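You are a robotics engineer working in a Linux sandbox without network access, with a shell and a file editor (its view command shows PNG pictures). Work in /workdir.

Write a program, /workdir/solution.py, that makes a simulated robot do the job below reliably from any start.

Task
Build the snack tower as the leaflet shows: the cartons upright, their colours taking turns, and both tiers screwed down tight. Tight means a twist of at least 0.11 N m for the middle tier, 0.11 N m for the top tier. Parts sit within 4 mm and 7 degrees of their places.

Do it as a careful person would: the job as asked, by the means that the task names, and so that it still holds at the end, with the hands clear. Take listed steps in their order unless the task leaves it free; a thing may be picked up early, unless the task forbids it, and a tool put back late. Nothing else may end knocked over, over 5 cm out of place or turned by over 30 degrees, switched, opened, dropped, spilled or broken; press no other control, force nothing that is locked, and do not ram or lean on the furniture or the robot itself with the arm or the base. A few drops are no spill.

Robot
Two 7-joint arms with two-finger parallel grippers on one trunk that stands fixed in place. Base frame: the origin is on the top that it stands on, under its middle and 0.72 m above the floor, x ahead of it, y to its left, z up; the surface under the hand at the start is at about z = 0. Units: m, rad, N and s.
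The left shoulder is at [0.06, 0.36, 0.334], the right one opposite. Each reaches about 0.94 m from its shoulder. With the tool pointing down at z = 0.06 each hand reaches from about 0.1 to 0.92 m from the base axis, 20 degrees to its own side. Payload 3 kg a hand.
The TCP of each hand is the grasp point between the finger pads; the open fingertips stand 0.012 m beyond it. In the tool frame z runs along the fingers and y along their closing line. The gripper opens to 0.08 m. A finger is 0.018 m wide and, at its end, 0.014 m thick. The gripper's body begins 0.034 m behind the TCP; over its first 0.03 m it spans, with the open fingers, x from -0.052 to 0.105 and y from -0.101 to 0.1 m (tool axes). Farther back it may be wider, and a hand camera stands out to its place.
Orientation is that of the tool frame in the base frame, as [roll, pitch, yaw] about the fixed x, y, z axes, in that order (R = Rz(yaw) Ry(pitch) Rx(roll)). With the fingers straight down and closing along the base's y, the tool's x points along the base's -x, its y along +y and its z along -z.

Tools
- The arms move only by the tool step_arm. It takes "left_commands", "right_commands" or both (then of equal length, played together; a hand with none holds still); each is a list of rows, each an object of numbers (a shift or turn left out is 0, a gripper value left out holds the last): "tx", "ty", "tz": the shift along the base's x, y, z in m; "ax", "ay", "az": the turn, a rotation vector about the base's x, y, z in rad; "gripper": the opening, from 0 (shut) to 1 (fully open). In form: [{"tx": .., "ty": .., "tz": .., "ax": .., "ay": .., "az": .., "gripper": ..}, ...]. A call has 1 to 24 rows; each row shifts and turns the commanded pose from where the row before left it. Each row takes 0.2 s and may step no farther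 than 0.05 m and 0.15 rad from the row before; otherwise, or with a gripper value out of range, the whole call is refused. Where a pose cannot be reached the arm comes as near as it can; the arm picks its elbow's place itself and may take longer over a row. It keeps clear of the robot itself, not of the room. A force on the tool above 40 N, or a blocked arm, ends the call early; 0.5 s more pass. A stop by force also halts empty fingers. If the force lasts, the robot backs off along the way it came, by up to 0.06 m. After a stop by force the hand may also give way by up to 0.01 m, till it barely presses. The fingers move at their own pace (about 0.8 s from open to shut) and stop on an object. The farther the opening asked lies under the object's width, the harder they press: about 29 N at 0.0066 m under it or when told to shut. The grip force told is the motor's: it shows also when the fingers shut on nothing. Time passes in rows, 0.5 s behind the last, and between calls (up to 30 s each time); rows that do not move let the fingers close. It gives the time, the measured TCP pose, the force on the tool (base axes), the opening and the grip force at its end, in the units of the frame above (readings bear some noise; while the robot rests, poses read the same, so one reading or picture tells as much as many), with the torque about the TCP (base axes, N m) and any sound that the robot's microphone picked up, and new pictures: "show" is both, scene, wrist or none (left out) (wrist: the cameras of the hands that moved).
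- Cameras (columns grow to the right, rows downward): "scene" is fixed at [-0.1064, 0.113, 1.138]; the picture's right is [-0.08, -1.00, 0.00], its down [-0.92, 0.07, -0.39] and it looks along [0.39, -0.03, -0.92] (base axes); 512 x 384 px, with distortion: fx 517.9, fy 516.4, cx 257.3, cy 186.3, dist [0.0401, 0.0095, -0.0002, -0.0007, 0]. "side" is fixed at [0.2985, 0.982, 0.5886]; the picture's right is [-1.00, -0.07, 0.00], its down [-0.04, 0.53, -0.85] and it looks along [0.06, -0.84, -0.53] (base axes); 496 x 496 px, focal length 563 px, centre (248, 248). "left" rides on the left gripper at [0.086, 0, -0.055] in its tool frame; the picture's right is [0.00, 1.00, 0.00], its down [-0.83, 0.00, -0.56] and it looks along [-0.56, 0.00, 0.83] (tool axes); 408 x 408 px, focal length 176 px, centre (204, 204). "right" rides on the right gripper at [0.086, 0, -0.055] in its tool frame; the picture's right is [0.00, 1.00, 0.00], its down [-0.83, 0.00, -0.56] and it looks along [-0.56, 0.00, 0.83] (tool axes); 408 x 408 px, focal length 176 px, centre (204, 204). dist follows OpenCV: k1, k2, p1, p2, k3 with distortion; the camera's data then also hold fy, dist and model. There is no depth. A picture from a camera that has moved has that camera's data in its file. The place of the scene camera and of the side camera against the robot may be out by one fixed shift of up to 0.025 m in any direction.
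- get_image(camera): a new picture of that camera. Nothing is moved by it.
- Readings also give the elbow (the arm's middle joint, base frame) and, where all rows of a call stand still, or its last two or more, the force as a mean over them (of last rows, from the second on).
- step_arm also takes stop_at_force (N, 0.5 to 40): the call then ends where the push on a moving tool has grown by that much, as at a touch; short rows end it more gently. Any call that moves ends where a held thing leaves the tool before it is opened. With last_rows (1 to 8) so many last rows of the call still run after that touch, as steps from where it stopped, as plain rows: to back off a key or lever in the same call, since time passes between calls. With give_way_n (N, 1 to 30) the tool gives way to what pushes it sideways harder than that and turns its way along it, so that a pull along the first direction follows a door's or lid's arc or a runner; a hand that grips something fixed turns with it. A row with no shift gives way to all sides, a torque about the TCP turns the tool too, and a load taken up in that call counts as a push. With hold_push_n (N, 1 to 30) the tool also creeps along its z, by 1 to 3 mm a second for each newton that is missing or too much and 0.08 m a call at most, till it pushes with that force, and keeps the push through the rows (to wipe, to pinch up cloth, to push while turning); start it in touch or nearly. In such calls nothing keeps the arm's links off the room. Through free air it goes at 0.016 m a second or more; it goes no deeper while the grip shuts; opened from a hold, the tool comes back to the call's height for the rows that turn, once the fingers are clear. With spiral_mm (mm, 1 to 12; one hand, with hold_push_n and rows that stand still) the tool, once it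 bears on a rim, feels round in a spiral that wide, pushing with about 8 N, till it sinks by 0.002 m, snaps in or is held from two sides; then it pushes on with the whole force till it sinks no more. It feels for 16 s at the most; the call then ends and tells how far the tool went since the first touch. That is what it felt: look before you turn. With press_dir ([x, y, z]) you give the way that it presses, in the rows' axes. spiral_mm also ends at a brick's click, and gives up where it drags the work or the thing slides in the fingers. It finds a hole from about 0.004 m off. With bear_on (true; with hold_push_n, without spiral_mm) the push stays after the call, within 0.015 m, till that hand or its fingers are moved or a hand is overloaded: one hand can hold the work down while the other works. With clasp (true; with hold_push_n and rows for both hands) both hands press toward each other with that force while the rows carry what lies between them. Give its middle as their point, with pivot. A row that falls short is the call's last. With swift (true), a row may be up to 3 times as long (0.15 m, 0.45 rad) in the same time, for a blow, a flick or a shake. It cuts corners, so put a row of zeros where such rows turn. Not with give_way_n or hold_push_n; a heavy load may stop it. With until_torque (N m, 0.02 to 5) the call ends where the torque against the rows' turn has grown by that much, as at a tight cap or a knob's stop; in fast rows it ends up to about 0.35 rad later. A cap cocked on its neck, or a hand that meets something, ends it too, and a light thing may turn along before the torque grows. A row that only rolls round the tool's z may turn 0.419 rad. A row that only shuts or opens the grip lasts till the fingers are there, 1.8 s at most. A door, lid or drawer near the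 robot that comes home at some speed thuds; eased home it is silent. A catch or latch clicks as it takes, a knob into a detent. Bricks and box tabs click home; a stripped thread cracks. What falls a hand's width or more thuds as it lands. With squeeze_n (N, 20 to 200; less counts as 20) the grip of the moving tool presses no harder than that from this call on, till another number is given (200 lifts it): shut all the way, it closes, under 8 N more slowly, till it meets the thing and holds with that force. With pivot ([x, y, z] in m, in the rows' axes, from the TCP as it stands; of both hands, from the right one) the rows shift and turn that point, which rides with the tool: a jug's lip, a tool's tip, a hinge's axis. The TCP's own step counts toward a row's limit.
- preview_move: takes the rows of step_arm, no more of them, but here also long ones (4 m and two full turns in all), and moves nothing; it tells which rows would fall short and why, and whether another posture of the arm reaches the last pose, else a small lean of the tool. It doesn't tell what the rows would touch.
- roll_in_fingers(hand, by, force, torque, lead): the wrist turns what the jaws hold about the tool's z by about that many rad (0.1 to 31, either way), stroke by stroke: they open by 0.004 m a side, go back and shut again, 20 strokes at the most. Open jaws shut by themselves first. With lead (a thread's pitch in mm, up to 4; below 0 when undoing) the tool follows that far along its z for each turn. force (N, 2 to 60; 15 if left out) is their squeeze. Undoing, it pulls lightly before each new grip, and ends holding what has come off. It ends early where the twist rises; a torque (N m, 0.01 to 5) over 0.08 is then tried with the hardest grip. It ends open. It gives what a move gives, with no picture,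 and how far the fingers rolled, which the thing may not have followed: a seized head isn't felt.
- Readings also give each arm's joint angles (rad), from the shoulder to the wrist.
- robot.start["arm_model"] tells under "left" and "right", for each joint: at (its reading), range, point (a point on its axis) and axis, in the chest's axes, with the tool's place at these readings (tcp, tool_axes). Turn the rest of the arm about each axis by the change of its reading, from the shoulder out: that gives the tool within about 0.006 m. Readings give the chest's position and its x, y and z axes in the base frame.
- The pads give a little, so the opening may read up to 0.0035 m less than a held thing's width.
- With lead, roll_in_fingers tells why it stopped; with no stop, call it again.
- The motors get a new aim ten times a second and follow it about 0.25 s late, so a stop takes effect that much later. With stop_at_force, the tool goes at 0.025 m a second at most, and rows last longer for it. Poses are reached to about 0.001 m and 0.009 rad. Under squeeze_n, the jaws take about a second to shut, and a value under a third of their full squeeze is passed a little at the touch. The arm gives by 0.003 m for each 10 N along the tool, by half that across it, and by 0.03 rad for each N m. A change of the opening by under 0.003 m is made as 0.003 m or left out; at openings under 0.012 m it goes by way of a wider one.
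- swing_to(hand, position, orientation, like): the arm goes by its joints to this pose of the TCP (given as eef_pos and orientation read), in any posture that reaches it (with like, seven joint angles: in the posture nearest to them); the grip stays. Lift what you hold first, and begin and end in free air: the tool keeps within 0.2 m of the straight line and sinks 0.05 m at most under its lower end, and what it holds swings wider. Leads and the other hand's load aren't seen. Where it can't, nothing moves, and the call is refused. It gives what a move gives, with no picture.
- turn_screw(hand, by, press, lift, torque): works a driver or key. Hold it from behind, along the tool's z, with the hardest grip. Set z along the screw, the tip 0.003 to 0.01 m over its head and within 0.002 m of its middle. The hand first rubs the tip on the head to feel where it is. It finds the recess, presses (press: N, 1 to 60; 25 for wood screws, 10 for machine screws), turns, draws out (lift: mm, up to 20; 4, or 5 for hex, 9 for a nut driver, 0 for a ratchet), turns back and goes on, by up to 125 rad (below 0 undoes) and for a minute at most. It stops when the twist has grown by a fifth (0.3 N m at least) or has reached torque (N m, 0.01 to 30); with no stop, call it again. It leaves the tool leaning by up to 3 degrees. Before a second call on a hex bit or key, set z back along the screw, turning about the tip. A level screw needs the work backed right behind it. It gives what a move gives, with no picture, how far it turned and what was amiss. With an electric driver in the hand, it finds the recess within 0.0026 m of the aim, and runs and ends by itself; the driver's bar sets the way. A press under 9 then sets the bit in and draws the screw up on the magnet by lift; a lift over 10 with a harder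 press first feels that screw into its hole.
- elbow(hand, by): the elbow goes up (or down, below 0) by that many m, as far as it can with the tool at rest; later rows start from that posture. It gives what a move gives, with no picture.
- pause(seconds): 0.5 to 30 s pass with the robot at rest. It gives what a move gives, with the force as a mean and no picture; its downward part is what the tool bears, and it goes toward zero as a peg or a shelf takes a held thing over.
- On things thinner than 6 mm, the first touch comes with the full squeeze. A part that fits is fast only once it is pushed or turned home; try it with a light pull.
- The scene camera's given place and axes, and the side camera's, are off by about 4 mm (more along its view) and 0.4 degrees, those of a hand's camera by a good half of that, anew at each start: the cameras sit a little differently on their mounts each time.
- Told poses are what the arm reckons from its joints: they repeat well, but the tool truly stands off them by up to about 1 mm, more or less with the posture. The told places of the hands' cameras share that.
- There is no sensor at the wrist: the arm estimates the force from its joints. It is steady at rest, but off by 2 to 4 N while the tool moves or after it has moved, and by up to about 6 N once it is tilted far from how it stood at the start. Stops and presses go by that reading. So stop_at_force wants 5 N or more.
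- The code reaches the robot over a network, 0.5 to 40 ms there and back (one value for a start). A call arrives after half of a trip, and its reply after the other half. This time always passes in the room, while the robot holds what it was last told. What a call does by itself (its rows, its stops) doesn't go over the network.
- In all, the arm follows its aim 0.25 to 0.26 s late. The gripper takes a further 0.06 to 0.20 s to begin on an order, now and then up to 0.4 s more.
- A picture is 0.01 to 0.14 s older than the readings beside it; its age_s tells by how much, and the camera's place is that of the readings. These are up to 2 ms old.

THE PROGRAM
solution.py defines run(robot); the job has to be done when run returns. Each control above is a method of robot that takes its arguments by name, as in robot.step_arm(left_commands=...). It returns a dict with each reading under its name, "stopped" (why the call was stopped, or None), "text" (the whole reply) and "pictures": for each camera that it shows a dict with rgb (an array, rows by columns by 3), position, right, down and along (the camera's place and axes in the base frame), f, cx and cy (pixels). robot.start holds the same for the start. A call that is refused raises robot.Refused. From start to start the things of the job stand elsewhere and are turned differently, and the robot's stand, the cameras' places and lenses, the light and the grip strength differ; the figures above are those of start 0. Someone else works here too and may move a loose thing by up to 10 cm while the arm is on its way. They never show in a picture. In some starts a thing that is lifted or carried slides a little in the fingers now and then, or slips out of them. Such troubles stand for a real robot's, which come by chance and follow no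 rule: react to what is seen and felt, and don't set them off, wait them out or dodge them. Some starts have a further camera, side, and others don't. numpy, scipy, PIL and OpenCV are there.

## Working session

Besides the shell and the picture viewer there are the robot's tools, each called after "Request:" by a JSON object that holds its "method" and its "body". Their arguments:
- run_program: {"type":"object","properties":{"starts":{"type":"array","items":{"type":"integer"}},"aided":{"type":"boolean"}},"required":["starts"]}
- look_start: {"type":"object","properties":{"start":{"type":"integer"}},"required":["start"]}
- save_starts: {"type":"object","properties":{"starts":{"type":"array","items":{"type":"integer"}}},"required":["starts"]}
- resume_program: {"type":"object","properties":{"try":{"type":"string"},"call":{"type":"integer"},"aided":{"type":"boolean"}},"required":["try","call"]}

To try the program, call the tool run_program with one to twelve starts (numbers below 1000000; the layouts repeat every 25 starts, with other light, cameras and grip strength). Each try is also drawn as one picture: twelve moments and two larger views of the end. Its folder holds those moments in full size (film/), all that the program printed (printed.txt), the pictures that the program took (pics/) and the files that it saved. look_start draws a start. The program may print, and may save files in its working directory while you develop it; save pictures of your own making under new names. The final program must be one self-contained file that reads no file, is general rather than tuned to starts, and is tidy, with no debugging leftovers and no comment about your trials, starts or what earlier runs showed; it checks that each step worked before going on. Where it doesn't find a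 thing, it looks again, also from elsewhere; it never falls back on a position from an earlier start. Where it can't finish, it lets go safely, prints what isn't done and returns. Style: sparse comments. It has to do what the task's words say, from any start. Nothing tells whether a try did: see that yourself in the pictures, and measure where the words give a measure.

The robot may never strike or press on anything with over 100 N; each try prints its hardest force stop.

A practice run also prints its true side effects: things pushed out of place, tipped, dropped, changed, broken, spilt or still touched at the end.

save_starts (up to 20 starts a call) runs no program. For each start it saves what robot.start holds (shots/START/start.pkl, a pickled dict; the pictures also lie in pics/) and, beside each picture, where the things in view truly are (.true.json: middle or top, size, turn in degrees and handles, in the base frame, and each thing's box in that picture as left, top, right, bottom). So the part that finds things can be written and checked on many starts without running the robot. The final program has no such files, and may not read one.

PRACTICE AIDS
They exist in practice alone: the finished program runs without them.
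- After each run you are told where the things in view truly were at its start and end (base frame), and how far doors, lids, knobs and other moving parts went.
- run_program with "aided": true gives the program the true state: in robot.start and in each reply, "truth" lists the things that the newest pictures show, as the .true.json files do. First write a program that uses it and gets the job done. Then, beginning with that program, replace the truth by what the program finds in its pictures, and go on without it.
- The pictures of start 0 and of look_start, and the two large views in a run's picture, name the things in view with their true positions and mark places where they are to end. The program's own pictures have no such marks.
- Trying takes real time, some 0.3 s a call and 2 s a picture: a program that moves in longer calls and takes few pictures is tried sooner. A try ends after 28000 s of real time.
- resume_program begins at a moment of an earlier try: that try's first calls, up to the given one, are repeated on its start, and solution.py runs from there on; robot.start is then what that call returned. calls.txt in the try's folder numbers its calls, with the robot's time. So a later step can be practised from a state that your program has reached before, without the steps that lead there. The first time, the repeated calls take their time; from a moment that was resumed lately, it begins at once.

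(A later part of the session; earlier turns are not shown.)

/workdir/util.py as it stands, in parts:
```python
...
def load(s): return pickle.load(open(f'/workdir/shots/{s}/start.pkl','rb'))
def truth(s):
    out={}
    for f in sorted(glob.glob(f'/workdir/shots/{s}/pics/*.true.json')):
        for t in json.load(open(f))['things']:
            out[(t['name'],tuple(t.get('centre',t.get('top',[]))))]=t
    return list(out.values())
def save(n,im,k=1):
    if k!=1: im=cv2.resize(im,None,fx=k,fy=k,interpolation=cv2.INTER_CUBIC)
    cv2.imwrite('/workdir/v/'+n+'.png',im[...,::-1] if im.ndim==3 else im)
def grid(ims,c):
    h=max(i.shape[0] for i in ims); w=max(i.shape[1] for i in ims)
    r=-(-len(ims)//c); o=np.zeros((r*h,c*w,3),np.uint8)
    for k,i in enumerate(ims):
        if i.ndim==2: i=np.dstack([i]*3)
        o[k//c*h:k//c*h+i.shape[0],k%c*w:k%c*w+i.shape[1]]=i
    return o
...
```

Request:
{"method": "run_program", "body": {"starts": [0,1,2,3], "aided": true}}

```text
start 0: the program ran to its end; ended at 11 s after 8 calls; force stops 0; side effects: none; picture: runs/004_start0/film.png
truly, at the start (base frame, m): gold tower base middle [0.325, 0.135, 0.062], turned -92.0 degrees; red biscuit carton middle [0.438, 0.47, 0.052], turned -13.0 degrees; teal biscuit carton middle [0.176, 0.532, 0.024], turned 14.0 degrees; red biscuit carton middle [0.416, 0.393, 0.052], turned 110.0 degrees; teal biscuit carton middle [0.32, 0.357, 0.052], turned 26.0 degrees; red biscuit carton middle [0.539, 0.446, 0.024], turned 106.0 degrees; teal biscuit carton middle [0.427, 0.31, 0.052], turned 38.0 degrees; pink sweet carton middle [0.324, 0.506, 0.036], turned 44.0 degrees; yellow sweet carton middle [0.263, 0.287, 0.036], turned 89.0 degrees; pink sweet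 carton middle [0.409, 0.531, 0.036], turned -10.0 degrees; yellow sweet carton middle [0.307, 0.423, 0.036], turned -148.0 degrees; purple ribbon hoop middle [0.464, -0.385, 0.019], turned -162.0 degrees; orange lollipop middle [0.199, -0.289, 0.007], turned -26.0 degrees; orange lollipop middle [0.44, -0.25, 0.015], turned -167.0 degrees; orange lollipop middle [0.326, -0.369, 0.012], turned -172.0 degrees; middle tier middle [0.309, -0.08, 0.047], turned -94.0 degrees
truly, at the end (base frame, m): gold tower base middle [0.325, 0.135, 0.062], turned -92.0 degrees; red biscuit carton middle [0.438, 0.47, 0.052], turned -13.0 degrees; teal biscuit carton middle [0.176, 0.532, 0.024], turned 14.0 degrees; red biscuit carton middle [0.416, 0.393, 0.052], turned 110.0 degrees; teal biscuit carton middle [0.32, 0.357, 0.052], turned 26.0 degrees; red biscuit carton middle [0.539, 0.446, 0.024], turned 106.0 degrees; teal biscuit carton middle [0.427, 0.31, 0.052], turned 38.0 degrees; pink sweet carton middle [0.324, 0.506, 0.036], turned 44.0 degrees; yellow sweet carton middle [0.263, 0.287, 0.036], turned 89.0 degrees; pink sweet carton middle [0.409, 0.531, 0.036], turned -10.0 degrees; yellow sweet carton middle [0.307, 0.423, 0.036], turned -148.0 degrees; purple ribbon hoop middle [0.464, -0.385, 0.019], turned -162.0 degrees; orange lollipop middle [0.199, -0.289, 0.007], turned -26.0 degrees; orange lollipop middle [0.44, -0.25, 0.015], turned -167.0 degrees; orange lollipop middle [0.326, -0.369, 0.012], turned -172.0 degrees; middle tier middle [0.309, -0.08, 0.047], turned -94.0 degrees
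t0 1529.4
go left 6 [0.3  0.12 0.25] err [ 0.  -0.1 -0.3] [ 0.004  -0.0041  0.0037] q [0.096, -0.677, 0.656, 2.817, 0.686, 0.991, 1.276] t 1.7 1534.2 None
go right 6 [ 0.4  -0.36  0.25] err [-0.7  0.1  0.2] [ 0.0083 -0.0018 -0.0058] q [0.202, -0.38, -0.204, 2.646, -0.066, 1.129, 0.063] t 1.7 1534.2 None
go left 5 [0.38 0.36 0.25] err [-0.5 -0.1  0.4] [-0.0063  0.0103 -0.0016] q [-0.117, -0.41, 0.115, 2.674, 0.049, 1.183, -0.047] t 3.3 1538.4 None
go right 5 [ 0.33 -0.12  0.25] err [0.2 0.3 0.5] [-0.0098  0.0093  0.0004] q [0.408, -0.461, 0.264, 2.745, 0.37, 0.902, 1.276] t 3.3 1538.4 None
go left 5 [0.33 0.55 0.25] err [ 0.7 -0.7 -0.1] [-0.0017 -0.0047 -0.0057] q [-0.223, -0.614, -0.344, 2.855, -0.469, 0.911, -1.351] t 4.8 1542.4 None
go right 5 [0.33 0.   0.25] err [ 0.9 -0.7 -1. ] [-0.0004  0.0052  0.0089] q [0.567, -0.072, 0.297, 2.346, 0.211, 1.086, 0.559] t 4.8 1542.4 None
go left 5 [0.48 0.48 0.27] err [-0.9  1.   0.3] [-0.001  -0.0073  0.0041] q [0.199, -0.335, -0.463, 2.594, -0.344, 0.766, -2.187] t 7.1 1547.7 None
go right 5 [ 0.45 -0.15  0.27] err [-0.4 -0.2  0.8] [ 0.0032  0.0079 -0.0059] q [0.443, -0.138, 0.115, 2.368, -0.19, 1.101, -0.731] t 7.1 1547.7 None
go left 5 [0.46 0.25 0.27] err [ 0.6 -0.4 -0.6] [ 0.0038  0.0019 -0.0034] q [0.628, -0.379, -0.361, 2.641, -0.215, 0.785, -2.798] t 9.4 1553.7 None
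go right 5 [ 0.45 -0.34  0.27] err [ 0.5  0.4 -0.3] [ 0.0021 -0.0059 -0.0004] q [0.384, -0.497, -0.3, 2.77, -0.51, 0.723, -1.972] t 9.4 1553.7 None
go left 4 [0.42 0.05 0.27] err [ 35.4 175.5  -0.6] [0.0352 0.0675 0.6868] q [0.672, -0.377, -0.349, 2.646, -0.201, 0.763, -2.847] t 11.1 1557.9 stopped in row 2 (right hand): the arm was blocked (forearm on something outside); the commanded pose is now the measured one
go right 4 [ 0.42 -0.36  0.25] err [27.1 17.9 16.7] [-0.0697 -0.2314 -0.7672] q [0.349, -0.496, -0.278, 2.775, -0.452, 0.723, -2.129] t 11.1 1557.9 stopped in row 2 (right hand): the arm was blocked (forearm on something outside); the commanded pose is now the measured one

start 1: the program ran to its end; ended at 12 s after 8 calls; force stops 0; side effects: none; picture: runs/004_start1/film.png
truly, at the start (base frame, m): gold tower base middle [0.332, -0.095, 0.062], turned 9.0 degrees; red biscuit carton middle [0.254, 0.3, 0.052], turned -119.0 degrees; teal biscuit carton middle [0.247, 0.153, 0.052], turned 37.0 degrees; red biscuit carton middle [0.441, 0.064, 0.052], turned 22.0 degrees; teal biscuit carton middle [0.168, 0.07, 0.024], turned -176.0 degrees; red biscuit carton middle [0.495, 0.406, 0.024], turned -106.0 degrees; teal biscuit carton middle [0.315, 0.093, 0.052], turned 84.0 degrees; pink sweet carton middle [0.465, 0.281, 0.036], turned -15.0 degrees; yellow sweet carton middle [0.291, 0.204, 0.036], turned 18.0 degrees; pink sweet carton middle [0.24, 0.361, 0.028], turned -165.0 degrees; yellow sweet carton middle [0.408, 0.235, 0.036], turned 75.0 degrees; purple ribbon hoop middle [0.529, -0.506, 0.019], turned -101.0 degrees; orange lollipop middle [0.226, -0.497, 0.012], turned 105.0 degrees; orange lollipop middle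 [0.315, -0.49, 0.015], turned 5.0 degrees; orange lollipop middle [0.226, -0.556, 0.007], turned 15.0 degrees; middle tier middle [0.344, -0.333, 0.047], turned -97.0 degrees
truly, at the end (base frame, m): gold tower base middle [0.332, -0.095, 0.062], turned 9.0 degrees; red biscuit carton middle [0.254, 0.3, 0.052], turned -119.0 degrees; teal biscuit carton middle [0.247, 0.153, 0.052], turned 37.0 degrees; red biscuit carton middle [0.441, 0.064, 0.052], turned 22.0 degrees; teal biscuit carton middle [0.168, 0.07, 0.024], turned -176.0 degrees; red biscuit carton middle [0.495, 0.406, 0.024], turned -106.0 degrees; teal biscuit carton middle [0.315, 0.093, 0.052], turned 84.0 degrees; pink sweet carton middle [0.465, 0.281, 0.036], turned -15.0 degrees; yellow sweet carton middle [0.291, 0.204, 0.036], turned 18.0 degrees; pink sweet carton middle [0.24, 0.361, 0.028], turned -165.0 degrees; yellow sweet carton middle [0.408, 0.235, 0.036], turned 75.0 degrees; purple ribbon hoop middle [0.529, -0.506, 0.019], turned -101.0 degrees; orange lollipop middle [0.226, -0.497, 0.012], turned 105.0 degrees; orange lollipop middle [0.315, -0.49, 0.015], turned 5.0 degrees; orange lollipop middle [0.226, -0.556, 0.007], turned 15.0 degrees; middle tier middle [0.344, -0.333, 0.047], turned -97.0 degrees
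t0 1523.6
go left 5 [0.3  0.12 0.25] err [ 0.9 -0.9  0.2] [ 0.0029 -0.0021 -0.0015] q [0.44, -0.574, 0.304, 2.838, 0.438, 0.874, 1.459] t 2.3 1529.7 None
go right 5 [ 0.4  -0.36  0.25] err [ 0.4 -1.2  0.2] [-0.0006 -0.0048 -0.0014] q [-0.052, -0.372, 0.051, 2.648, 0.017, 1.124, -0.017] t 2.3 1529.7 None
go left 5 [0.38 0.36 0.25] err [-0.9 -0.2 -0.2] [-0.0053  0.0073 -0.0049] q [0.241, -0.422, -0.243, 2.677, -0.093, 1.182, 0.077] t 3.8 1533.8 None
go right 5 [ 0.33 -0.12  0.25] err [-0.5  0.3  0. ] [-0.0029 -0.0004  0.0003] q [0.166, -0.511, 0.513, 2.744, 0.524, 0.937, 1.161] t 3.8 1533.8 None
go left 5 [0.33 0.55 0.25] err [ 0.7 -0.2  0. ] [-0.0017 -0.0047  0.0033] q [0.094, -0.712, -0.663, 2.827, -0.698, 1.031, -1.166] t 5.5 1538.4 None
go right 5 [0.33 0.   0.25] err [ 0.6 -0.2  0. ] [0.0002 0.0074 0.0036] q [0.286, -0.084, 0.572, 2.344, 0.241, 1.091, 0.539] t 5.5 1538.4 None
go left 5 [0.48 0.48 0.27] err [ 0.   1.  -0.3] [ 0.0019 -0.0032  0.0048] q [0.621, -0.452, -0.873, 2.569, -0.597, 0.853, -2.0] t 7.8 1544.2 None
go right 5 [ 0.45 -0.15  0.27] err [-0.2  1.2  0.3] [ 0.0038 -0.0001 -0.0018] q [0.187, -0.148, 0.372, 2.374, -0.157, 1.084, -0.759] t 7.8 1544.2 None
go left 5 [0.46 0.25 0.27] err [-0.3  0.1  0.4] [-0.0001  0.0053 -0.0038] q [1.07, -0.503, -0.801, 2.621, -0.499, 0.866, -2.587] t 10.2 1549.7 None
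go right 5 [ 0.45 -0.34  0.27] err [-0.2 -1.1 -0.2] [-0.0058 -0.0045  0.0027] q [0.162, -0.485, -0.072, 2.784, -0.361, 0.684, -2.086] t 10.2 1549.7 None
go left 4 [0.42 0.05 0.27] err [-0.5 -0.7  0.2] [-0.0001 -0.0021 -0.0011] q [1.559, -0.312, -0.859, 2.519, -0.332, 0.681, -3.07] t 11.5 1553.5 None
go right 4 [ 0.42 -0.36  0.25] err [-0.3  0.2  0. ] [0.0028 0.0046 0.0035] q [0.382, -0.499, -0.403, 2.765, -0.246, 0.862, -3.131] t 11.5 1553.5 None

start 2: the program ran to its end; ended at 12 s after 8 calls; force stops 0; side effects: none; picture: runs/004_start2/film.png
truly, at the start (base frame, m): gold tower base middle [0.343, -0.095, 0.062], turned 162.0 degrees; red biscuit carton middle [0.342, 0.076, 0.052], turned -152.0 degrees; teal biscuit carton middle [0.333, 0.31, 0.052], turned 33.0 degrees; red biscuit carton middle [0.507, 0.077, 0.039], turned -98.0 degrees; teal biscuit carton middle [0.49, 0.423, 0.024], turned 74.0 degrees; red biscuit carton middle [0.438, 0.276, 0.052], turned -111.0 degrees; teal biscuit carton middle [0.262, 0.145, 0.052], turned 87.0 degrees; pink sweet carton middle [0.361, 0.151, 0.036], turned 88.0 degrees; yellow sweet carton middle [0.252, 0.25, 0.036], turned -97.0 degrees; pink sweet carton middle [0.305, 0.147, 0.036], turned -56.0 degrees; yellow sweet carton middle [0.207, 0.108, 0.009], turned 60.0 degrees; purple ribbon hoop middle [0.506, -0.518, 0.019], turned -4.0 degrees; orange lollipop middle [0.353, -0.517, 0.015], turned 176.0 degrees; orange lollipop middle [0.155, -0.498, 0.007], turned -20.0 degrees; orange lollipop middle [0.216, -0.489, 0.007], turned -49.0 degrees; middle tier middle [0.315, -0.318, 0.047], turned -3.0 degrees
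truly, at the end (base frame, m): gold tower base middle [0.343, -0.095, 0.062], turned 162.0 degrees; red biscuit carton middle [0.342, 0.076, 0.052], turned -152.0 degrees; teal biscuit carton middle [0.333, 0.31, 0.052], turned 33.0 degrees; red biscuit carton middle [0.507, 0.077, 0.039], turned -98.0 degrees; teal biscuit carton middle [0.49, 0.423, 0.024], turned 74.0 degrees; red biscuit carton middle [0.438, 0.276, 0.052], turned -111.0 degrees; teal biscuit carton middle [0.262, 0.145, 0.052], turned 87.0 degrees; pink sweet carton middle [0.361, 0.151, 0.036], turned 88.0 degrees; yellow sweet carton middle [0.252, 0.25, 0.036], turned -97.0 degrees; pink sweet carton middle [0.305, 0.147, 0.036], turned -56.0 degrees; yellow sweet carton middle [0.207, 0.108, 0.009], turned 60.0 degrees; purple ribbon hoop middle [0.506, -0.518, 0.019], turned -4.0 degrees; orange lollipop middle [0.353, -0.517, 0.015], turned 176.0 degrees; orange lollipop middle [0.155, -0.498, 0.007], turned -20.0 degrees; orange lollipop middle [0.216, -0.489, 0.007], turned -49.0 degrees; middle tier middle [0.315, -0.318, 0.047], turned -3.0 degrees
t0 1527.6
go left 5 [0.3  0.12 0.25] err [ 0.9 -1.2  1.1] [-0.0004  0.0043  0.0018] q [0.557, -0.56, 0.176, 2.84, 0.358, 0.857, 1.52] t 2.3 1533.1 None
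go right 5 [ 0.4  -0.36  0.25] err [ 0.2 -0.1 -0.1] [ 0.0044 -0.0018  0.0024] q [-0.033, -0.372, 0.031, 2.646, 0.016, 1.126, -0.017] t 2.3 1533.1 None
go left 5 [0.38 0.36 0.25] err [-1.1  0.7 -0.1] [-0.012  -0.0007 -0.0019] q [0.396, -0.45, -0.403, 2.681, -0.155, 1.183, 0.134] t 3.8 1536.8 None
go right 5 [ 0.33 -0.12  0.25] err [-0.5 -0.3 -0.3] [-0.0079  0.007  -0.0051] q [0.175, -0.504, 0.501, 2.74, 0.508, 0.942, 1.176] t 3.8 1536.8 None
go left 5 [0.33 0.55 0.25] err [-0.4 -0.1 -0.3] [ 0.0022 -0.0083 -0.0036] q [0.22, -0.792, -0.785, 2.822, -0.806, 1.103, -1.091] t 5.4 1540.8 None
go right 5 [0.33 0.   0.25] err [0.5 1.1 0.9] [0.0029 0.0038 0.0031] q [0.304, -0.084, 0.557, 2.344, 0.241, 1.087, 0.543] t 5.4 1540.8 None
go left 5 [0.48 0.48 0.27] err [ 0.1  0.5 -0.5] [0.002  0.0005 0.0073] q [0.792, -0.555, -1.025, 2.55, -0.733, 0.934, -1.899] t 7.8 1546.7 None
go right 5 [ 0.45 -0.15  0.27] err [-0.1  0.5  0.1] [-0.0003 -0.0005 -0.0015] q [0.202, -0.145, 0.356, 2.37, -0.162, 1.089, -0.756] t 7.8 1546.7 None
go left 5 [0.46 0.25 0.27] err [0.2 0.8 0.5] [0.0006 0.0022 0.0023] q [1.244, -0.611, -0.965, 2.606, -0.656, 0.935, -2.468] t 10.1 1552.1 None
go right 5 [ 0.45 -0.34  0.27] err [-0.3 -0.4 -0.5] [-0.0068  0.0002  0.0007] q [0.173, -0.482, -0.079, 2.779, -0.363, 0.691, -2.08] t 10.1 1552.1 None
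go left 4 [0.42 0.05 0.27] err [ 0.   0.1 -0.4] [ 0.0002  0.0022 -0.0056] q [1.808, -0.443, -1.105, 2.501, -0.55, 0.745, -2.92] t 11.5 1555.9 None
go right 4 [ 0.42 -0.36  0.25] err [0.2 0.  0.2] [0.004  0.0038 0.0005] q [0.412, -0.503, -0.435, 2.759, -0.264, 0.866, -3.115] t 11.5 1555.9 None

start 3: the program ran to its end; ended at 11 s after 8 calls; force stops 0; side effects: none; picture: runs/004_start3/film.png
truly, at the start (base frame, m): gold tower base middle [0.393, 0.059, 0.062], turned -171.0 degrees; red biscuit carton middle [0.467, 0.496, 0.052], turned -34.0 degrees; teal biscuit carton middle [0.421, 0.233, 0.052], turned 175.0 degrees; red biscuit carton middle [0.271, 0.278, 0.052], turned 119.0 degrees; teal biscuit carton middle [0.226, 0.503, 0.011], turned -137.0 degrees; red biscuit carton middle [0.329, 0.468, 0.052], turned -120.0 degrees; teal biscuit carton middle [0.384, 0.394, 0.052], turned -7.0 degrees; pink sweet carton middle [0.305, 0.339, 0.036], turned 118.0 degrees; yellow sweet carton middle [0.339, 0.296, 0.036], turned 83.0 degrees; pink sweet carton middle [0.253, 0.188, 0.009], turned 3.0 degrees; yellow sweet carton middle [0.382, 0.312, 0.036], turned 75.0 degrees; purple ribbon hoop middle [0.501, -0.373, 0.018], turned 53.0 degrees; orange lollipop middle [0.327, -0.281, 0.015], turned -3.0 degrees; orange lollipop middle [0.268, -0.357, 0.015], turned 8.0 degrees; orange lollipop middle [0.263, -0.276, 0.013], turned 133.0 degrees; middle tier middle [0.267, -0.154, 0.047], turned 174.0 degrees
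truly, at the end (base frame, m): gold tower base middle [0.393, 0.059, 0.062], turned -171.0 degrees; red biscuit carton middle [0.467, 0.496, 0.052], turned -34.0 degrees; teal biscuit carton middle [0.421, 0.233, 0.052], turned 175.0 degrees; red biscuit carton middle [0.271, 0.278, 0.052], turned 119.0 degrees; teal biscuit carton middle [0.226, 0.503, 0.011], turned -137.0 degrees; red biscuit carton middle [0.329, 0.468, 0.052], turned -120.0 degrees; teal biscuit carton middle [0.384, 0.394, 0.052], turned -7.0 degrees; pink sweet carton middle [0.305, 0.339, 0.036], turned 118.0 degrees; yellow sweet carton middle [0.339, 0.296, 0.036], turned 83.0 degrees; pink sweet carton middle [0.253, 0.188, 0.009], turned 3.0 degrees; yellow sweet carton middle [0.382, 0.312, 0.036], turned 75.0 degrees; purple ribbon hoop middle [0.501, -0.373, 0.018], turned 53.0 degrees; orange lollipop middle [0.327, -0.281, 0.015], turned -3.0 degrees; orange lollipop middle [0.268, -0.357, 0.015], turned 8.0 degrees; orange lollipop middle [0.263, -0.276, 0.013], turned 133.0 degrees; middle tier middle [0.267, -0.154, 0.047], turned 174.0 degrees
t0 1527.0
go left 5 [0.3  0.12 0.25] err [0.  0.6 0.2] [ 0.0068 -0.0032  0.0053] q [0.229, -0.628, 0.522, 2.827, 0.586, 0.939, 1.351] t 1.5 1531.9 None
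go right 5 [ 0.4  -0.36  0.25] err [-0.1  0.2 -0.4] [ 0.0054 -0.0068 -0.001 ] q [0.112, -0.377, -0.113, 2.651, -0.038, 1.121, 0.033] t 1.5 1531.9 None
go left 5 [0.38 0.36 0.25] err [-0.5  0.5  0.2] [-0.0101  0.0103 -0.0074] q [0.024, -0.407, -0.03, 2.674, -0.005, 1.183, -0.005] t 3.1 1536.2 None
go right 5 [ 0.33 -0.12  0.25] err [ 0.2 -0.3 -0.1] [-0.0053  0.0117  0.0003] q [0.304, -0.473, 0.367, 2.742, 0.435, 0.918, 1.225] t 3.1 1536.2 None
go left 5 [0.33 0.55 0.25] err [-0.1 -1.1 -0.8] [-0.0023 -0.0082  0.0007] q [-0.11, -0.644, -0.463, 2.852, -0.553, 0.942, -1.279] t 4.6 1540.2 None
go right 5 [0.33 0.   0.25] err [0.4 0.9 0.8] [0.0048 0.0041 0.0036] q [0.45, -0.079, 0.412, 2.344, 0.227, 1.086, 0.553] t 4.6 1540.2 None
go left 5 [0.48 0.48 0.27] err [-0.4  0.9  0.6] [-0.0009 -0.0037  0.0006] q [0.34, -0.36, -0.6, 2.585, -0.415, 0.789, -2.138] t 6.9 1545.2 None
go right 5 [ 0.45 -0.15  0.27] err [-0.3 -0.8  0. ] [-0.0029  0.0021 -0.0041] q [0.335, -0.14, 0.223, 2.37, -0.185, 1.094, -0.737] t 6.9 1545.2 None
go left 5 [0.46 0.25 0.27] err [ 1.1  0.1 -0.2] [ 0.0034 -0.002   0.0036] q [0.763, -0.401, -0.497, 2.637, -0.295, 0.796, -2.733] t 9.2 1551.4 None
go right 5 [ 0.45 -0.34  0.27] err [ 0.5  0.7 -0.7] [ 0.0012 -0.0039 -0.0029] q [0.274, -0.485, -0.185, 2.775, -0.429, 0.702, -2.028] t 9.2 1551.4 None
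go left 4 [0.42 0.05 0.27] err [ 0.1 -0.4  1.6] [ 0.0022 -0.0002 -0.0031] q [1.138, -0.229, -0.436, 2.522, -0.112, 0.66, -3.231] t 10.5 1555.1 None
go right 4 [ 0.42 -0.36  0.25] err [ 0.1 -0.1  0.3] [-0.0042  0.0033  0.0065] q [0.51, -0.529, -0.532, 2.758, -0.344, 0.883, -3.061] t 10.5 1555.1 None
```

```bash
cd /workdir/runs; ls; cat 00[4-5]*/printed.txt | cut -c1-220; head -qn1 00[6-7]*/printed.txt
```

```text
003_start0
004_start0
004_start1
004_start2
004_start3
t0 1529.4
go left 6 [0.3  0.12 0.25] err [ 0.  -0.1 -0.3] [ 0.004  -0.0041  0.0037] q [0.096, -0.677, 0.656, 2.817, 0.686, 0.991, 1.276] t 1.7 1534.2 None
go right 6 [ 0.4  -0.36  0.25] err [-0.7  0.1  0.2] [ 0.0083 -0.0018 -0.0058] q [0.202, -0.38, -0.204, 2.646, -0.066, 1.129, 0.063] t 1.7 1534.2 None
go left 5 [0.38 0.36 0.25] err [-0.5 -0.1  0.4] [-0.0063  0.0103 -0.0016] q [-0.117, -0.41, 0.115, 2.674, 0.049, 1.183, -0.047] t 3.3 1538.4 None
go right 5 [ 0.33 -0.12  0.25] err [0.2 0.3 0.5] [-0.0098  0.0093  0.0004] q [0.408, -0.461, 0.264, 2.745, 0.37, 0.902, 1.276] t 3.3 1538.4 None
go left 5 [0.33 0.55 0.25] err [ 0.7 -0.7 -0.1] [-0.0017 -0.0047 -0.0057] q [-0.223, -0.614, -0.344, 2.855, -0.469, 0.911, -1.351] t 4.8 1542.4 None
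go right 5 [0.33 0.   0.25] err [ 0.9 -0.7 -1. ] [-0.0004  0.0052  0.0089] q [0.567, -0.072, 0.297, 2.346, 0.211, 1.086, 0.559] t 4.8 1542.4 None
go left 5 [0.48 0.48 0.27] err [-0.9  1.   0.3] [-0.001  -0.0073  0.0041] q [0.199, -0.335, -0.463, 2.594, -0.344, 0.766, -2.187] t 7.1 1547.7 None
go right 5 [ 0.45 -0.15  0.27] err [-0.4 -0.2  0.8] [ 0.0032  0.0079 -0.0059] q [0.443, -0.138, 0.115, 2.368, -0.19, 1.101, -0.731] t 7.1 1547.7 None
go left 5 [0.46 0.25 0.27] err [ 0.6 -0.4 -0.6] [ 0.0038  0.0019 -0.0034] q [0.628, -0.379, -0.361, 2.641, -0.215, 0.785, -2.798] t 9.4 1553.7 None
go right 5 [ 0.45 -0.34  0.27] err [ 0.5  0.4 -0.3] [ 0.0021 -0.0059 -0.0004] q [0.384, -0.497, -0.3, 2.77, -0.51, 0.723, -1.972] t 9.4 1553.7 None
go left 4 [0.42 0.05 0.27] err [ 35.4 175.5  -0.6] [0.0352 0.0675 0.6868] q [0.672, -0.377, -0.349, 2.646, -0.201, 0.763, -2.847] t 11.1 1557.9 stopped in row 2 (right hand): the arm was blocked (forearm on something out
go right 4 [ 0.42 -0.36  0.25] err [27.1 17.9 16.7] [-0.0697 -0.2314 -0.7672] q [0.349, -0.496, -0.278, 2.775, -0.452, 0.723, -2.129] t 11.1 1557.9 stopped in row 2 (right hand): the arm was blocked (forearm on something
t0 1523.6
go left 5 [0.3  0.12 0.25] err [ 0.9 -0.9  0.2] [ 0.0029 -0.0021 -0.0015] q [0.44, -0.574, 0.304, 2.838, 0.438, 0.874, 1.459] t 2.3 1529.7 None
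go right 5 [ 0.4  -0.36  0.25] err [ 0.4 -1.2  0.2] [-0.0006 -0.0048 -0.0014] q [-0.052, -0.372, 0.051, 2.648, 0.017, 1.124, -0.017] t 2.3 1529.7 None
go left 5 [0.38 0.36 0.25] err [-0.9 -0.2 -0.2] [-0.0053  0.0073 -0.0049] q [0.241, -0.422, -0.243, 2.677, -0.093, 1.182, 0.077] t 3.8 1533.8 None
go right 5 [ 0.33 -0.12  0.25] err [-0.5  0.3  0. ] [-0.0029 -0.0004  0.0003] q [0.166, -0.511, 0.513, 2.744, 0.524, 0.937, 1.161] t 3.8 1533.8 None
go left 5 [0.33 0.55 0.25] err [ 0.7 -0.2  0. ] [-0.0017 -0.0047  0.0033] q [0.094, -0.712, -0.663, 2.827, -0.698, 1.031, -1.166] t 5.5 1538.4 None
go right 5 [0.33 0.   0.25] err [ 0.6 -0.2  0. ] [0.0002 0.0074 0.0036] q [0.286, -0.084, 0.572, 2.344, 0.241, 1.091, 0.539] t 5.5 1538.4 None
go left 5 [0.48 0.48 0.27] err [ 0.   1.  -0.3] [ 0.0019 -0.0032  0.0048] q [0.621, -0.452, -0.873, 2.569, -0.597, 0.853, -2.0] t 7.8 1544.2 None
go right 5 [ 0.45 -0.15  0.27] err [-0.2  1.2  0.3] [ 0.0038 -0.0001 -0.0018] q [0.187, -0.148, 0.372, 2.374, -0.157, 1.084, -0.759] t 7.8 1544.2 None
go left 5 [0.46 0.25 0.27] err [-0.3  0.1  0.4] [-0.0001  0.0053 -0.0038] q [1.07, -0.503, -0.801, 2.621, -0.499, 0.866, -2.587] t 10.2 1549.7 None
go right 5 [ 0.45 -0.34  0.27] err [-0.2 -1.1 -0.2] [-0.0058 -0.0045  0.0027] q [0.162, -0.485, -0.072, 2.784, -0.361, 0.684, -2.086] t 10.2 1549.7 None
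go left 4 [0.42 0.05 0.27] err [-0.5 -0.7  0.2] [-0.0001 -0.0021 -0.0011] q [1.559, -0.312, -0.859, 2.519, -0.332, 0.681, -3.07] t 11.5 1553.5 None
go right 4 [ 0.42 -0.36  0.25] err [-0.3  0.2  0. ] [0.0028 0.0046 0.0035] q [0.382, -0.499, -0.403, 2.765, -0.246, 0.862, -3.131] t 11.5 1553.5 None
t0 1527.6
go left 5 [0.3  0.12 0.25] err [ 0.9 -1.2  1.1] [-0.0004  0.0043  0.0018] q [0.557, -0.56, 0.176, 2.84, 0.358, 0.857, 1.52] t 2.3 1533.1 None
go right 5 [ 0.4  -0.36  0.25] err [ 0.2 -0.1 -0.1] [ 0.0044 -0.0018  0.0024] q [-0.033, -0.372, 0.031, 2.646, 0.016, 1.126, -0.017] t 2.3 1533.1 None
go left 5 [0.38 0.36 0.25] err [-1.1  0.7 -0.1] [-0.012  -0.0007 -0.0019] q [0.396, -0.45, -0.403, 2.681, -0.155, 1.183, 0.134] t 3.8 1536.8 None
go right 5 [ 0.33 -0.12  0.25] err [-0.5 -0.3 -0.3] [-0.0079  0.007  -0.0051] q [0.175, -0.504, 0.501, 2.74, 0.508, 0.942, 1.176] t 3.8 1536.8 None
go left 5 [0.33 0.55 0.25] err [-0.4 -0.1 -0.3] [ 0.0022 -0.0083 -0.0036] q [0.22, -0.792, -0.785, 2.822, -0.806, 1.103, -1.091] t 5.4 1540.8 None
go right 5 [0.33 0.   0.25] err [0.5 1.1 0.9] [0.0029 0.0038 0.0031] q [0.304, -0.084, 0.557, 2.344, 0.241, 1.087, 0.543] t 5.4 1540.8 None
go left 5 [0.48 0.48 0.27] err [ 0.1  0.5 -0.5] [0.002  0.0005 0.0073] q [0.792, -0.555, -1.025, 2.55, -0.733, 0.934, -1.899] t 7.8 1546.7 None
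go right 5 [ 0.45 -0.15  0.27] err [-0.1  0.5  0.1] [-0.0003 -0.0005 -0.0015] q [0.202, -0.145, 0.356, 2.37, -0.162, 1.089, -0.756] t 7.8 1546.7 None
go left 5 [0.46 0.25 0.27] err [0.2 0.8 0.5] [0.0006 0.0022 0.0023] q [1.244, -0.611, -0.965, 2.606, -0.656, 0.935, -2.468] t 10.1 1552.1 None
go right 5 [ 0.45 -0.34  0.27] err [-0.3 -0.4 -0.5] [-0.0068  0.0002  0.0007] q [0.173, -0.482, -0.079, 2.779, -0.363, 0.691, -2.08] t 10.1 1552.1 None
go left 4 [0.42 0.05 0.27] err [ 0.   0.1 -0.4] [ 0.0002  0.0022 -0.0056] q [1.808, -0.443, -1.105, 2.501, -0.55, 0.745, -2.92] t 11.5 1555.9 None
go right 4 [ 0.42 -0.36  0.25] err [0.2 0.  0.2] [0.004  0.0038 0.0005] q [0.412, -0.503, -0.435, 2.759, -0.264, 0.866, -3.115] t 11.5 1555.9 None
t0 1527.0
go left 5 [0.3  0.12 0.25] err [0.  0.6 0.2] [ 0.0068 -0.0032  0.0053] q [0.229, -0.628, 0.522, 2.827, 0.586, 0.939, 1.351] t 1.5 1531.9 None
go right 5 [ 0.4  -0.36  0.25] err [-0.1  0.2 -0.4] [ 0.0054 -0.0068 -0.001 ] q [0.112, -0.377, -0.113, 2.651, -0.038, 1.121, 0.033] t 1.5 1531.9 None
go left 5 [0.38 0.36 0.25] err [-0.5  0.5  0.2] [-0.0101  0.0103 -0.0074] q [0.024, -0.407, -0.03, 2.674, -0.005, 1.183, -0.005] t 3.1 1536.2 None
go right 5 [ 0.33 -0.12  0.25] err [ 0.2 -0.3 -0.1] [-0.0053  0.0117  0.0003] q [0.304, -0.473, 0.367, 2.742, 0.435, 0.918, 1.225] t 3.1 1536.2 None
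go left 5 [0.33 0.55 0.25] err [-0.1 -1.1 -0.8] [-0.0023 -0.0082  0.0007] q [-0.11, -0.644, -0.463, 2.852, -0.553, 0.942, -1.279] t 4.6 1540.2 None
go right 5 [0.33 0.   0.25] err [0.4 0.9 0.8] [0.0048 0.0041 0.0036] q [0.45, -0.079, 0.412, 2.344, 0.227, 1.086, 0.553] t 4.6 1540.2 None
go left 5 [0.48 0.48 0.27] err [-0.4  0.9  0.6] [-0.0009 -0.0037  0.0006] q [0.34, -0.36, -0.6, 2.585, -0.415, 0.789, -2.138] t 6.9 1545.2 None
go right 5 [ 0.45 -0.15  0.27] err [-0.3 -0.8  0. ] [-0.0029  0.0021 -0.0041] q [0.335, -0.14, 0.223, 2.37, -0.185, 1.094, -0.737] t 6.9 1545.2 None
go left 5 [0.46 0.25 0.27] err [ 1.1  0.1 -0.2] [ 0.0034 -0.002   0.0036] q [0.763, -0.401, -0.497, 2.637, -0.295, 0.796, -2.733] t 9.2 1551.4 None
go right 5 [ 0.45 -0.34  0.27] err [ 0.5  0.7 -0.7] [ 0.0012 -0.0039 -0.0029] q [0.274, -0.485, -0.185, 2.775, -0.429, 0.702, -2.028] t 9.2 1551.4 None
go left 4 [0.42 0.05 0.27] err [ 0.1 -0.4  1.6] [ 0.0022 -0.0002 -0.0031] q [1.138, -0.229, -0.436, 2.522, -0.112, 0.66, -3.231] t 10.5 1555.1 None
go right 4 [ 0.42 -0.36  0.25] err [ 0.1 -0.1  0.3] [-0.0042  0.0033  0.0065] q [0.51, -0.529, -0.532, 2.758, -0.344, 0.883, -3.061] t 10.5 1555.1 Nonehead: cannot open '00[6-7]*/printed.txt' for reading: No such file or directory
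```

```bash
cd /workdir
cat > t1.py <<'E'
from util import *
from scipy.spatial.transform import Rotation as Rot
d=load(0)
for h in ('left','right'):
    m=d['arm_model'][h]; T=np.eye(4)
    for a,p,q in zip(m['axis'],m['point'],m['at']):
        a=np.array(a);p=np.array(p)
        print(np.round(T[:3,:3]@a,3),np.round(T[:3,:3]@p+T[:3,3],4))
        R=Rot.from_rotvec(-q*a/np.linalg.norm(a)).as_matrix(); M=np.eye(4);M[:3,:3]=R;M[:3,3]=p-R@p;T=T@M
    print('tcp',np.round(T[:3,:3]@m['tcp']+T[:3,3],4),np.round(T[:3,:3]@np.array(m['tool_axes']).T,3).tolist())
save('a',grid([load(s)['pictures']['side']['rgb'] for s in (0,1,2,5,7,10)],3))
E
python3 t1.py
```

```text
[ 0.  0. -1.] [0.06 0.36 0.  ]
[0. 1. 0.] [0.06 0.36 0.  ]
[ 0.  0. -1.] [0.0599 0.36   0.316 ]
[ 0.  1. -0.] [0.1425 0.36   0.316 ]
[-0. -0. -1.] [0.0601 0.36   0.6999]
[ 0.  1. -0.] [0.0601 0.36   0.6999]
[-0. -0. -1.] [-0.0279  0.36    0.8069]
tcp [-0.028   0.36    0.9069] [[1.0, 0.0, 0.0], [-0.0, 1.0, 0.0], [-0.0, -0.0, 1.0]]
[0. 0. 1.] [ 0.06 -0.36  0.  ]
[-0.  1.  0.] [ 0.06 -0.36  0.  ]
[0. 0. 1.] [ 0.06  -0.36   0.316]
[-0.  1. -0.] [ 0.1425 -0.36    0.316 ]
[0. 0. 1.] [ 0.0601 -0.36    0.7   ]
[-0.  1. -0.] [ 0.0601 -0.36    0.7   ]
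[0. 0. 1.] [-0.0279 -0.36    0.807 ]
tcp [-0.0279 -0.36    0.907 ] [[1.0, -0.0, 0.0], [0.0, 1.0, 0.0], [-0.0, -0.0, 1.0]]
```

View /workdir/v/a.png

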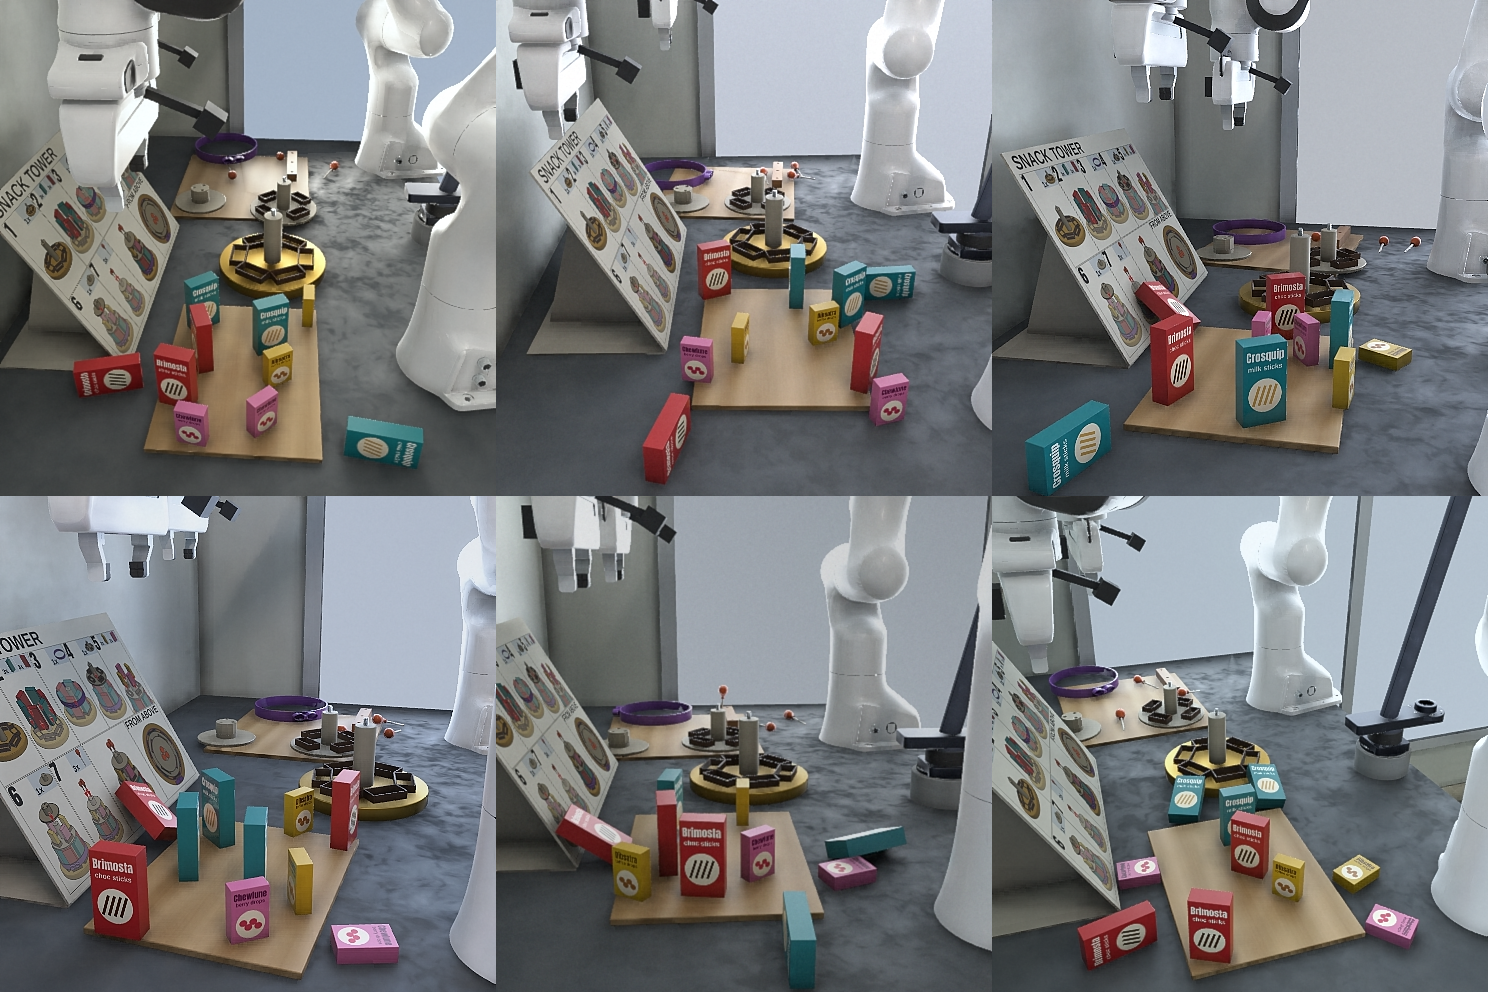

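```bash
cd /workdir; python3 -c "
from util import *
L=pickle.load(open('runs/004_start2/log.pkl','rb'))
print([(l['cam'],l['pic']['age_s']) for l in L])
ims=[l['pic']['rgb'] for l in L if l['cam']=='left'][:6]+[l['pic']['rgb'] for l in L if l['cam']=='right'][:6]
save('a',grid(ims,4))
for c in ('left','right'):
  a,b=[l['pic'] for l in L if l['cam']==c][-2:]
  print(a['position']-b['position'],a['along']-b['along'],cv2.phaseCorrelate(a['rgb'][:250].mean(2),b['rgb'][:250].mean(2)))
for s in range(25):
    T=truth(s)
    print(s,' | '.join('%s %s t%d z%.3f'%(t['name'][:3],t['centre'][:2],t['tilt'],t['centre'][2]) for t in T if 'carton' not in t['name'] and 'base' not in t['name']))
"
```

```text
[('right', 0.05), ('left', 0.053), ('right', 0.042), ('left', 0.045), ('right', 0.024), ('left', 0.028), ('right', 0.026), ('left', 0.03), ('right', 0.048), ('left', 0.051), ('right', 0.047), ('left', 0.05), ('left', 0.037), ('right', 0.043)]
[-1.e-04 -1.e-04  0.e+00] [2.e-04 3.e-04 1.e-04] ((0.0008336160862825182, -0.05622194627520116), 0.9915622569885169)
[ 0.e+00 -1.e-04  0.e+00] [ 1.e-04 -1.e-04  0.e+00] ((0.027871121567500268, 0.027923553004498558), 0.9981784370676146)
0 pur [0.464, -0.385] t0 z0.019 | ora [0.199, -0.289] t82 z0.007 | ora [0.44, -0.25] t82 z0.015 | ora [0.326, -0.369] t74 z0.012 | mid [0.309, -0.08] t0 z0.047
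1 pur [0.529, -0.506] t0 z0.019 | ora [0.226, -0.497] t74 z0.012 | ora [0.315, -0.49] t82 z0.015 | ora [0.226, -0.556] t82 z0.007 | mid [0.344, -0.333] t0 z0.047
2 pur [0.506, -0.518] t0 z0.019 | ora [0.353, -0.517] t82 z0.015 | ora [0.155, -0.498] t82 z0.007 | ora [0.216, -0.489] t82 z0.007 | mid [0.315, -0.318] t0 z0.047
3 pur [0.501, -0.373] t5 z0.018 | ora [0.327, -0.281] t82 z0.015 | ora [0.268, -0.357] t82 z0.015 | ora [0.263, -0.276] t77 z0.013 | mid [0.267, -0.154] t0 z0.047
4 pur [0.484, -0.364] t0 z0.019 | ora [0.28, -0.356] t82 z0.015 | ora [0.342, -0.302] t82 z0.015 | ora [0.395, -0.199] t82 z0.015 | mid [0.255, -0.151] t6 z0.046
5 pur [0.459, -0.448] t0 z0.019 | ora [0.245, -0.418] t74 z0.012 | ora [0.301, -0.295] t82 z0.015 | ora [0.229, -0.355] t82 z0.007 | mid [0.34, -0.218] t0 z0.047
6 pur [0.489, -0.56] t4 z0.017 | ora [0.323, -0.481] t82 z0.015 | ora [0.172, -0.445] t97 z0.013 | ora [0.346, -0.623] t82 z0.007 | mid [0.243, -0.314] t0 z0.047
7 pur [0.481, -0.547] t0 z0.019 | ora [0.159, -0.518] t82 z0.007 | ora [0.233, -0.455] t82 z0.007 | ora [0.324, -0.53] t4 z0.046 | mid [0.34, -0.32] t0 z0.047
8 pur [0.479, -0.399] t0 z0.019 | ora [0.276, -0.327] t82 z0.015 | ora [0.359, -0.432] t82 z0.015 | ora [0.327, -0.479] t89 z0.010 | mid [0.34, -0.223] t0 z0.047
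9 pur [0.519, -0.438] t0 z0.019 | ora [0.302, -0.402] t74 z0.012 | ora [0.41, -0.299] t82 z0.015 | ora [0.312, -0.468] t89 z0.010 | mid [0.376, -0.184] t0 z0.047
10 pur [0.473, -0.575] t0 z0.019 | ora [0.334, -0.528] t82 z0.015 | ora [0.427, -0.333] t82 z0.015 | ora [0.247, -0.447] t75 z0.012 | mid [0.317, -0.343] t0 z0.047
11 pur [0.475, -0.447] t4 z0.017 | ora [0.313, -0.453] t82 z0.015 | ora [0.29, -0.373] t82 z0.015 | ora [0.225, -0.347] t74 z0.012 | mid [0.278, -0.225] t0 z0.047
12 pur [0.526, -0.262] t0 z0.019 | ora [0.251, -0.374] t82 z0.007 | ora [0.184, -0.294] t82 z0.007 | ora [0.296, -0.277] t82 z0.015 | mid [0.237, -0.107] t0 z0.047
13 pur [0.524, -0.306] t0 z0.019 | ora [0.17, -0.267] t82 z0.007 | ora [0.337, -0.324] t82 z0.015 | ora [0.321, -0.393] t74 z0.012 | mid [0.245, -0.128] t0 z0.047
14 pur [0.467, -0.425] t0 z0.019 | ora [0.237, -0.414] t82 z0.007 | ora [0.431, -0.293] t82 z0.015 | ora [0.354, -0.429] t82 z0.015 | mid [0.296, -0.23] t0 z0.047
15 pur [0.392, -0.323] t0 z0.019 | ora [0.177, -0.362] t82 z0.007 | ora [0.238, -0.269] t82 z0.015 | ora [0.421, -0.177] t82 z0.015 | mid [0.234, -0.125] t0 z0.047
16 pur [0.435, -0.466] t6 z0.019 | ora [0.219, -0.352] t74 z0.012 | ora [0.242, -0.49] t82 z0.007 | ora [0.227, -0.395] t74 z0.012 | mid [0.27, -0.185] t0 z0.047
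17 pur [0.449, -0.459] t4 z0.017 | ora [0.215, -0.476] t74 z0.012 | ora [0.289, -0.401] t82 z0.015 | ora [0.32, -0.256] t82 z0.015 | mid [0.211, -0.236] t6 z0.046
18 pur [0.42, -0.582] t5 z0.018 | ora [0.376, -0.429] t82 z0.015 | ora [0.225, -0.51] t74 z0.012 | ora [0.457, -0.389] t82 z0.015 | mid [0.308, -0.315] t0 z0.047
19 pur [0.466, -0.395] t0 z0.019 | ora [0.218, -0.289] t82 z0.007 | ora [0.424, -0.161] t82 z0.015 | ora [0.349, -0.394] t81 z0.015 | mid [0.219, -0.144] t6 z0.046
20 pur [0.428, -0.398] t0 z0.019 | ora [0.216, -0.316] t82 z0.007 | ora [0.301, -0.425] t82 z0.015 | ora [0.317, -0.314] t82 z0.015 | mid [0.271, -0.18] t0 z0.047
21 pur [0.473, -0.371] t0 z0.019 | ora [0.316, -0.37] t82 z0.015 | ora [0.171, -0.398] t82 z0.007 | ora [0.304, -0.281] t88 z0.017 | mid [0.277, -0.186] t0 z0.047
22 pur [0.371, -0.395] t0 z0.019 | ora [0.234, -0.352] t82 z0.015 | ora [0.344, -0.265] t82 z0.015 | ora [0.252, -0.286] t82 z0.015 | mid [0.196, -0.129] t0 z0.047
23 pur [0.472, -0.35] t5 z0.018 | ora [0.216, -0.298] t74 z0.012 | ora [0.267, -0.38] t83 z0.015 | ora [0.345, -0.115] t82 z0.015 | mid [0.22, -0.123] t6 z0.046
24 pur [0.46, -0.454] t5 z0.017 | ora [0.24, -0.347] t82 z0.015 | ora [0.297, -0.368] t82 z0.015 | ora [0.222, -0.403] t90 z0.010 | mid [0.251, -0.189] t0 z0.047
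```

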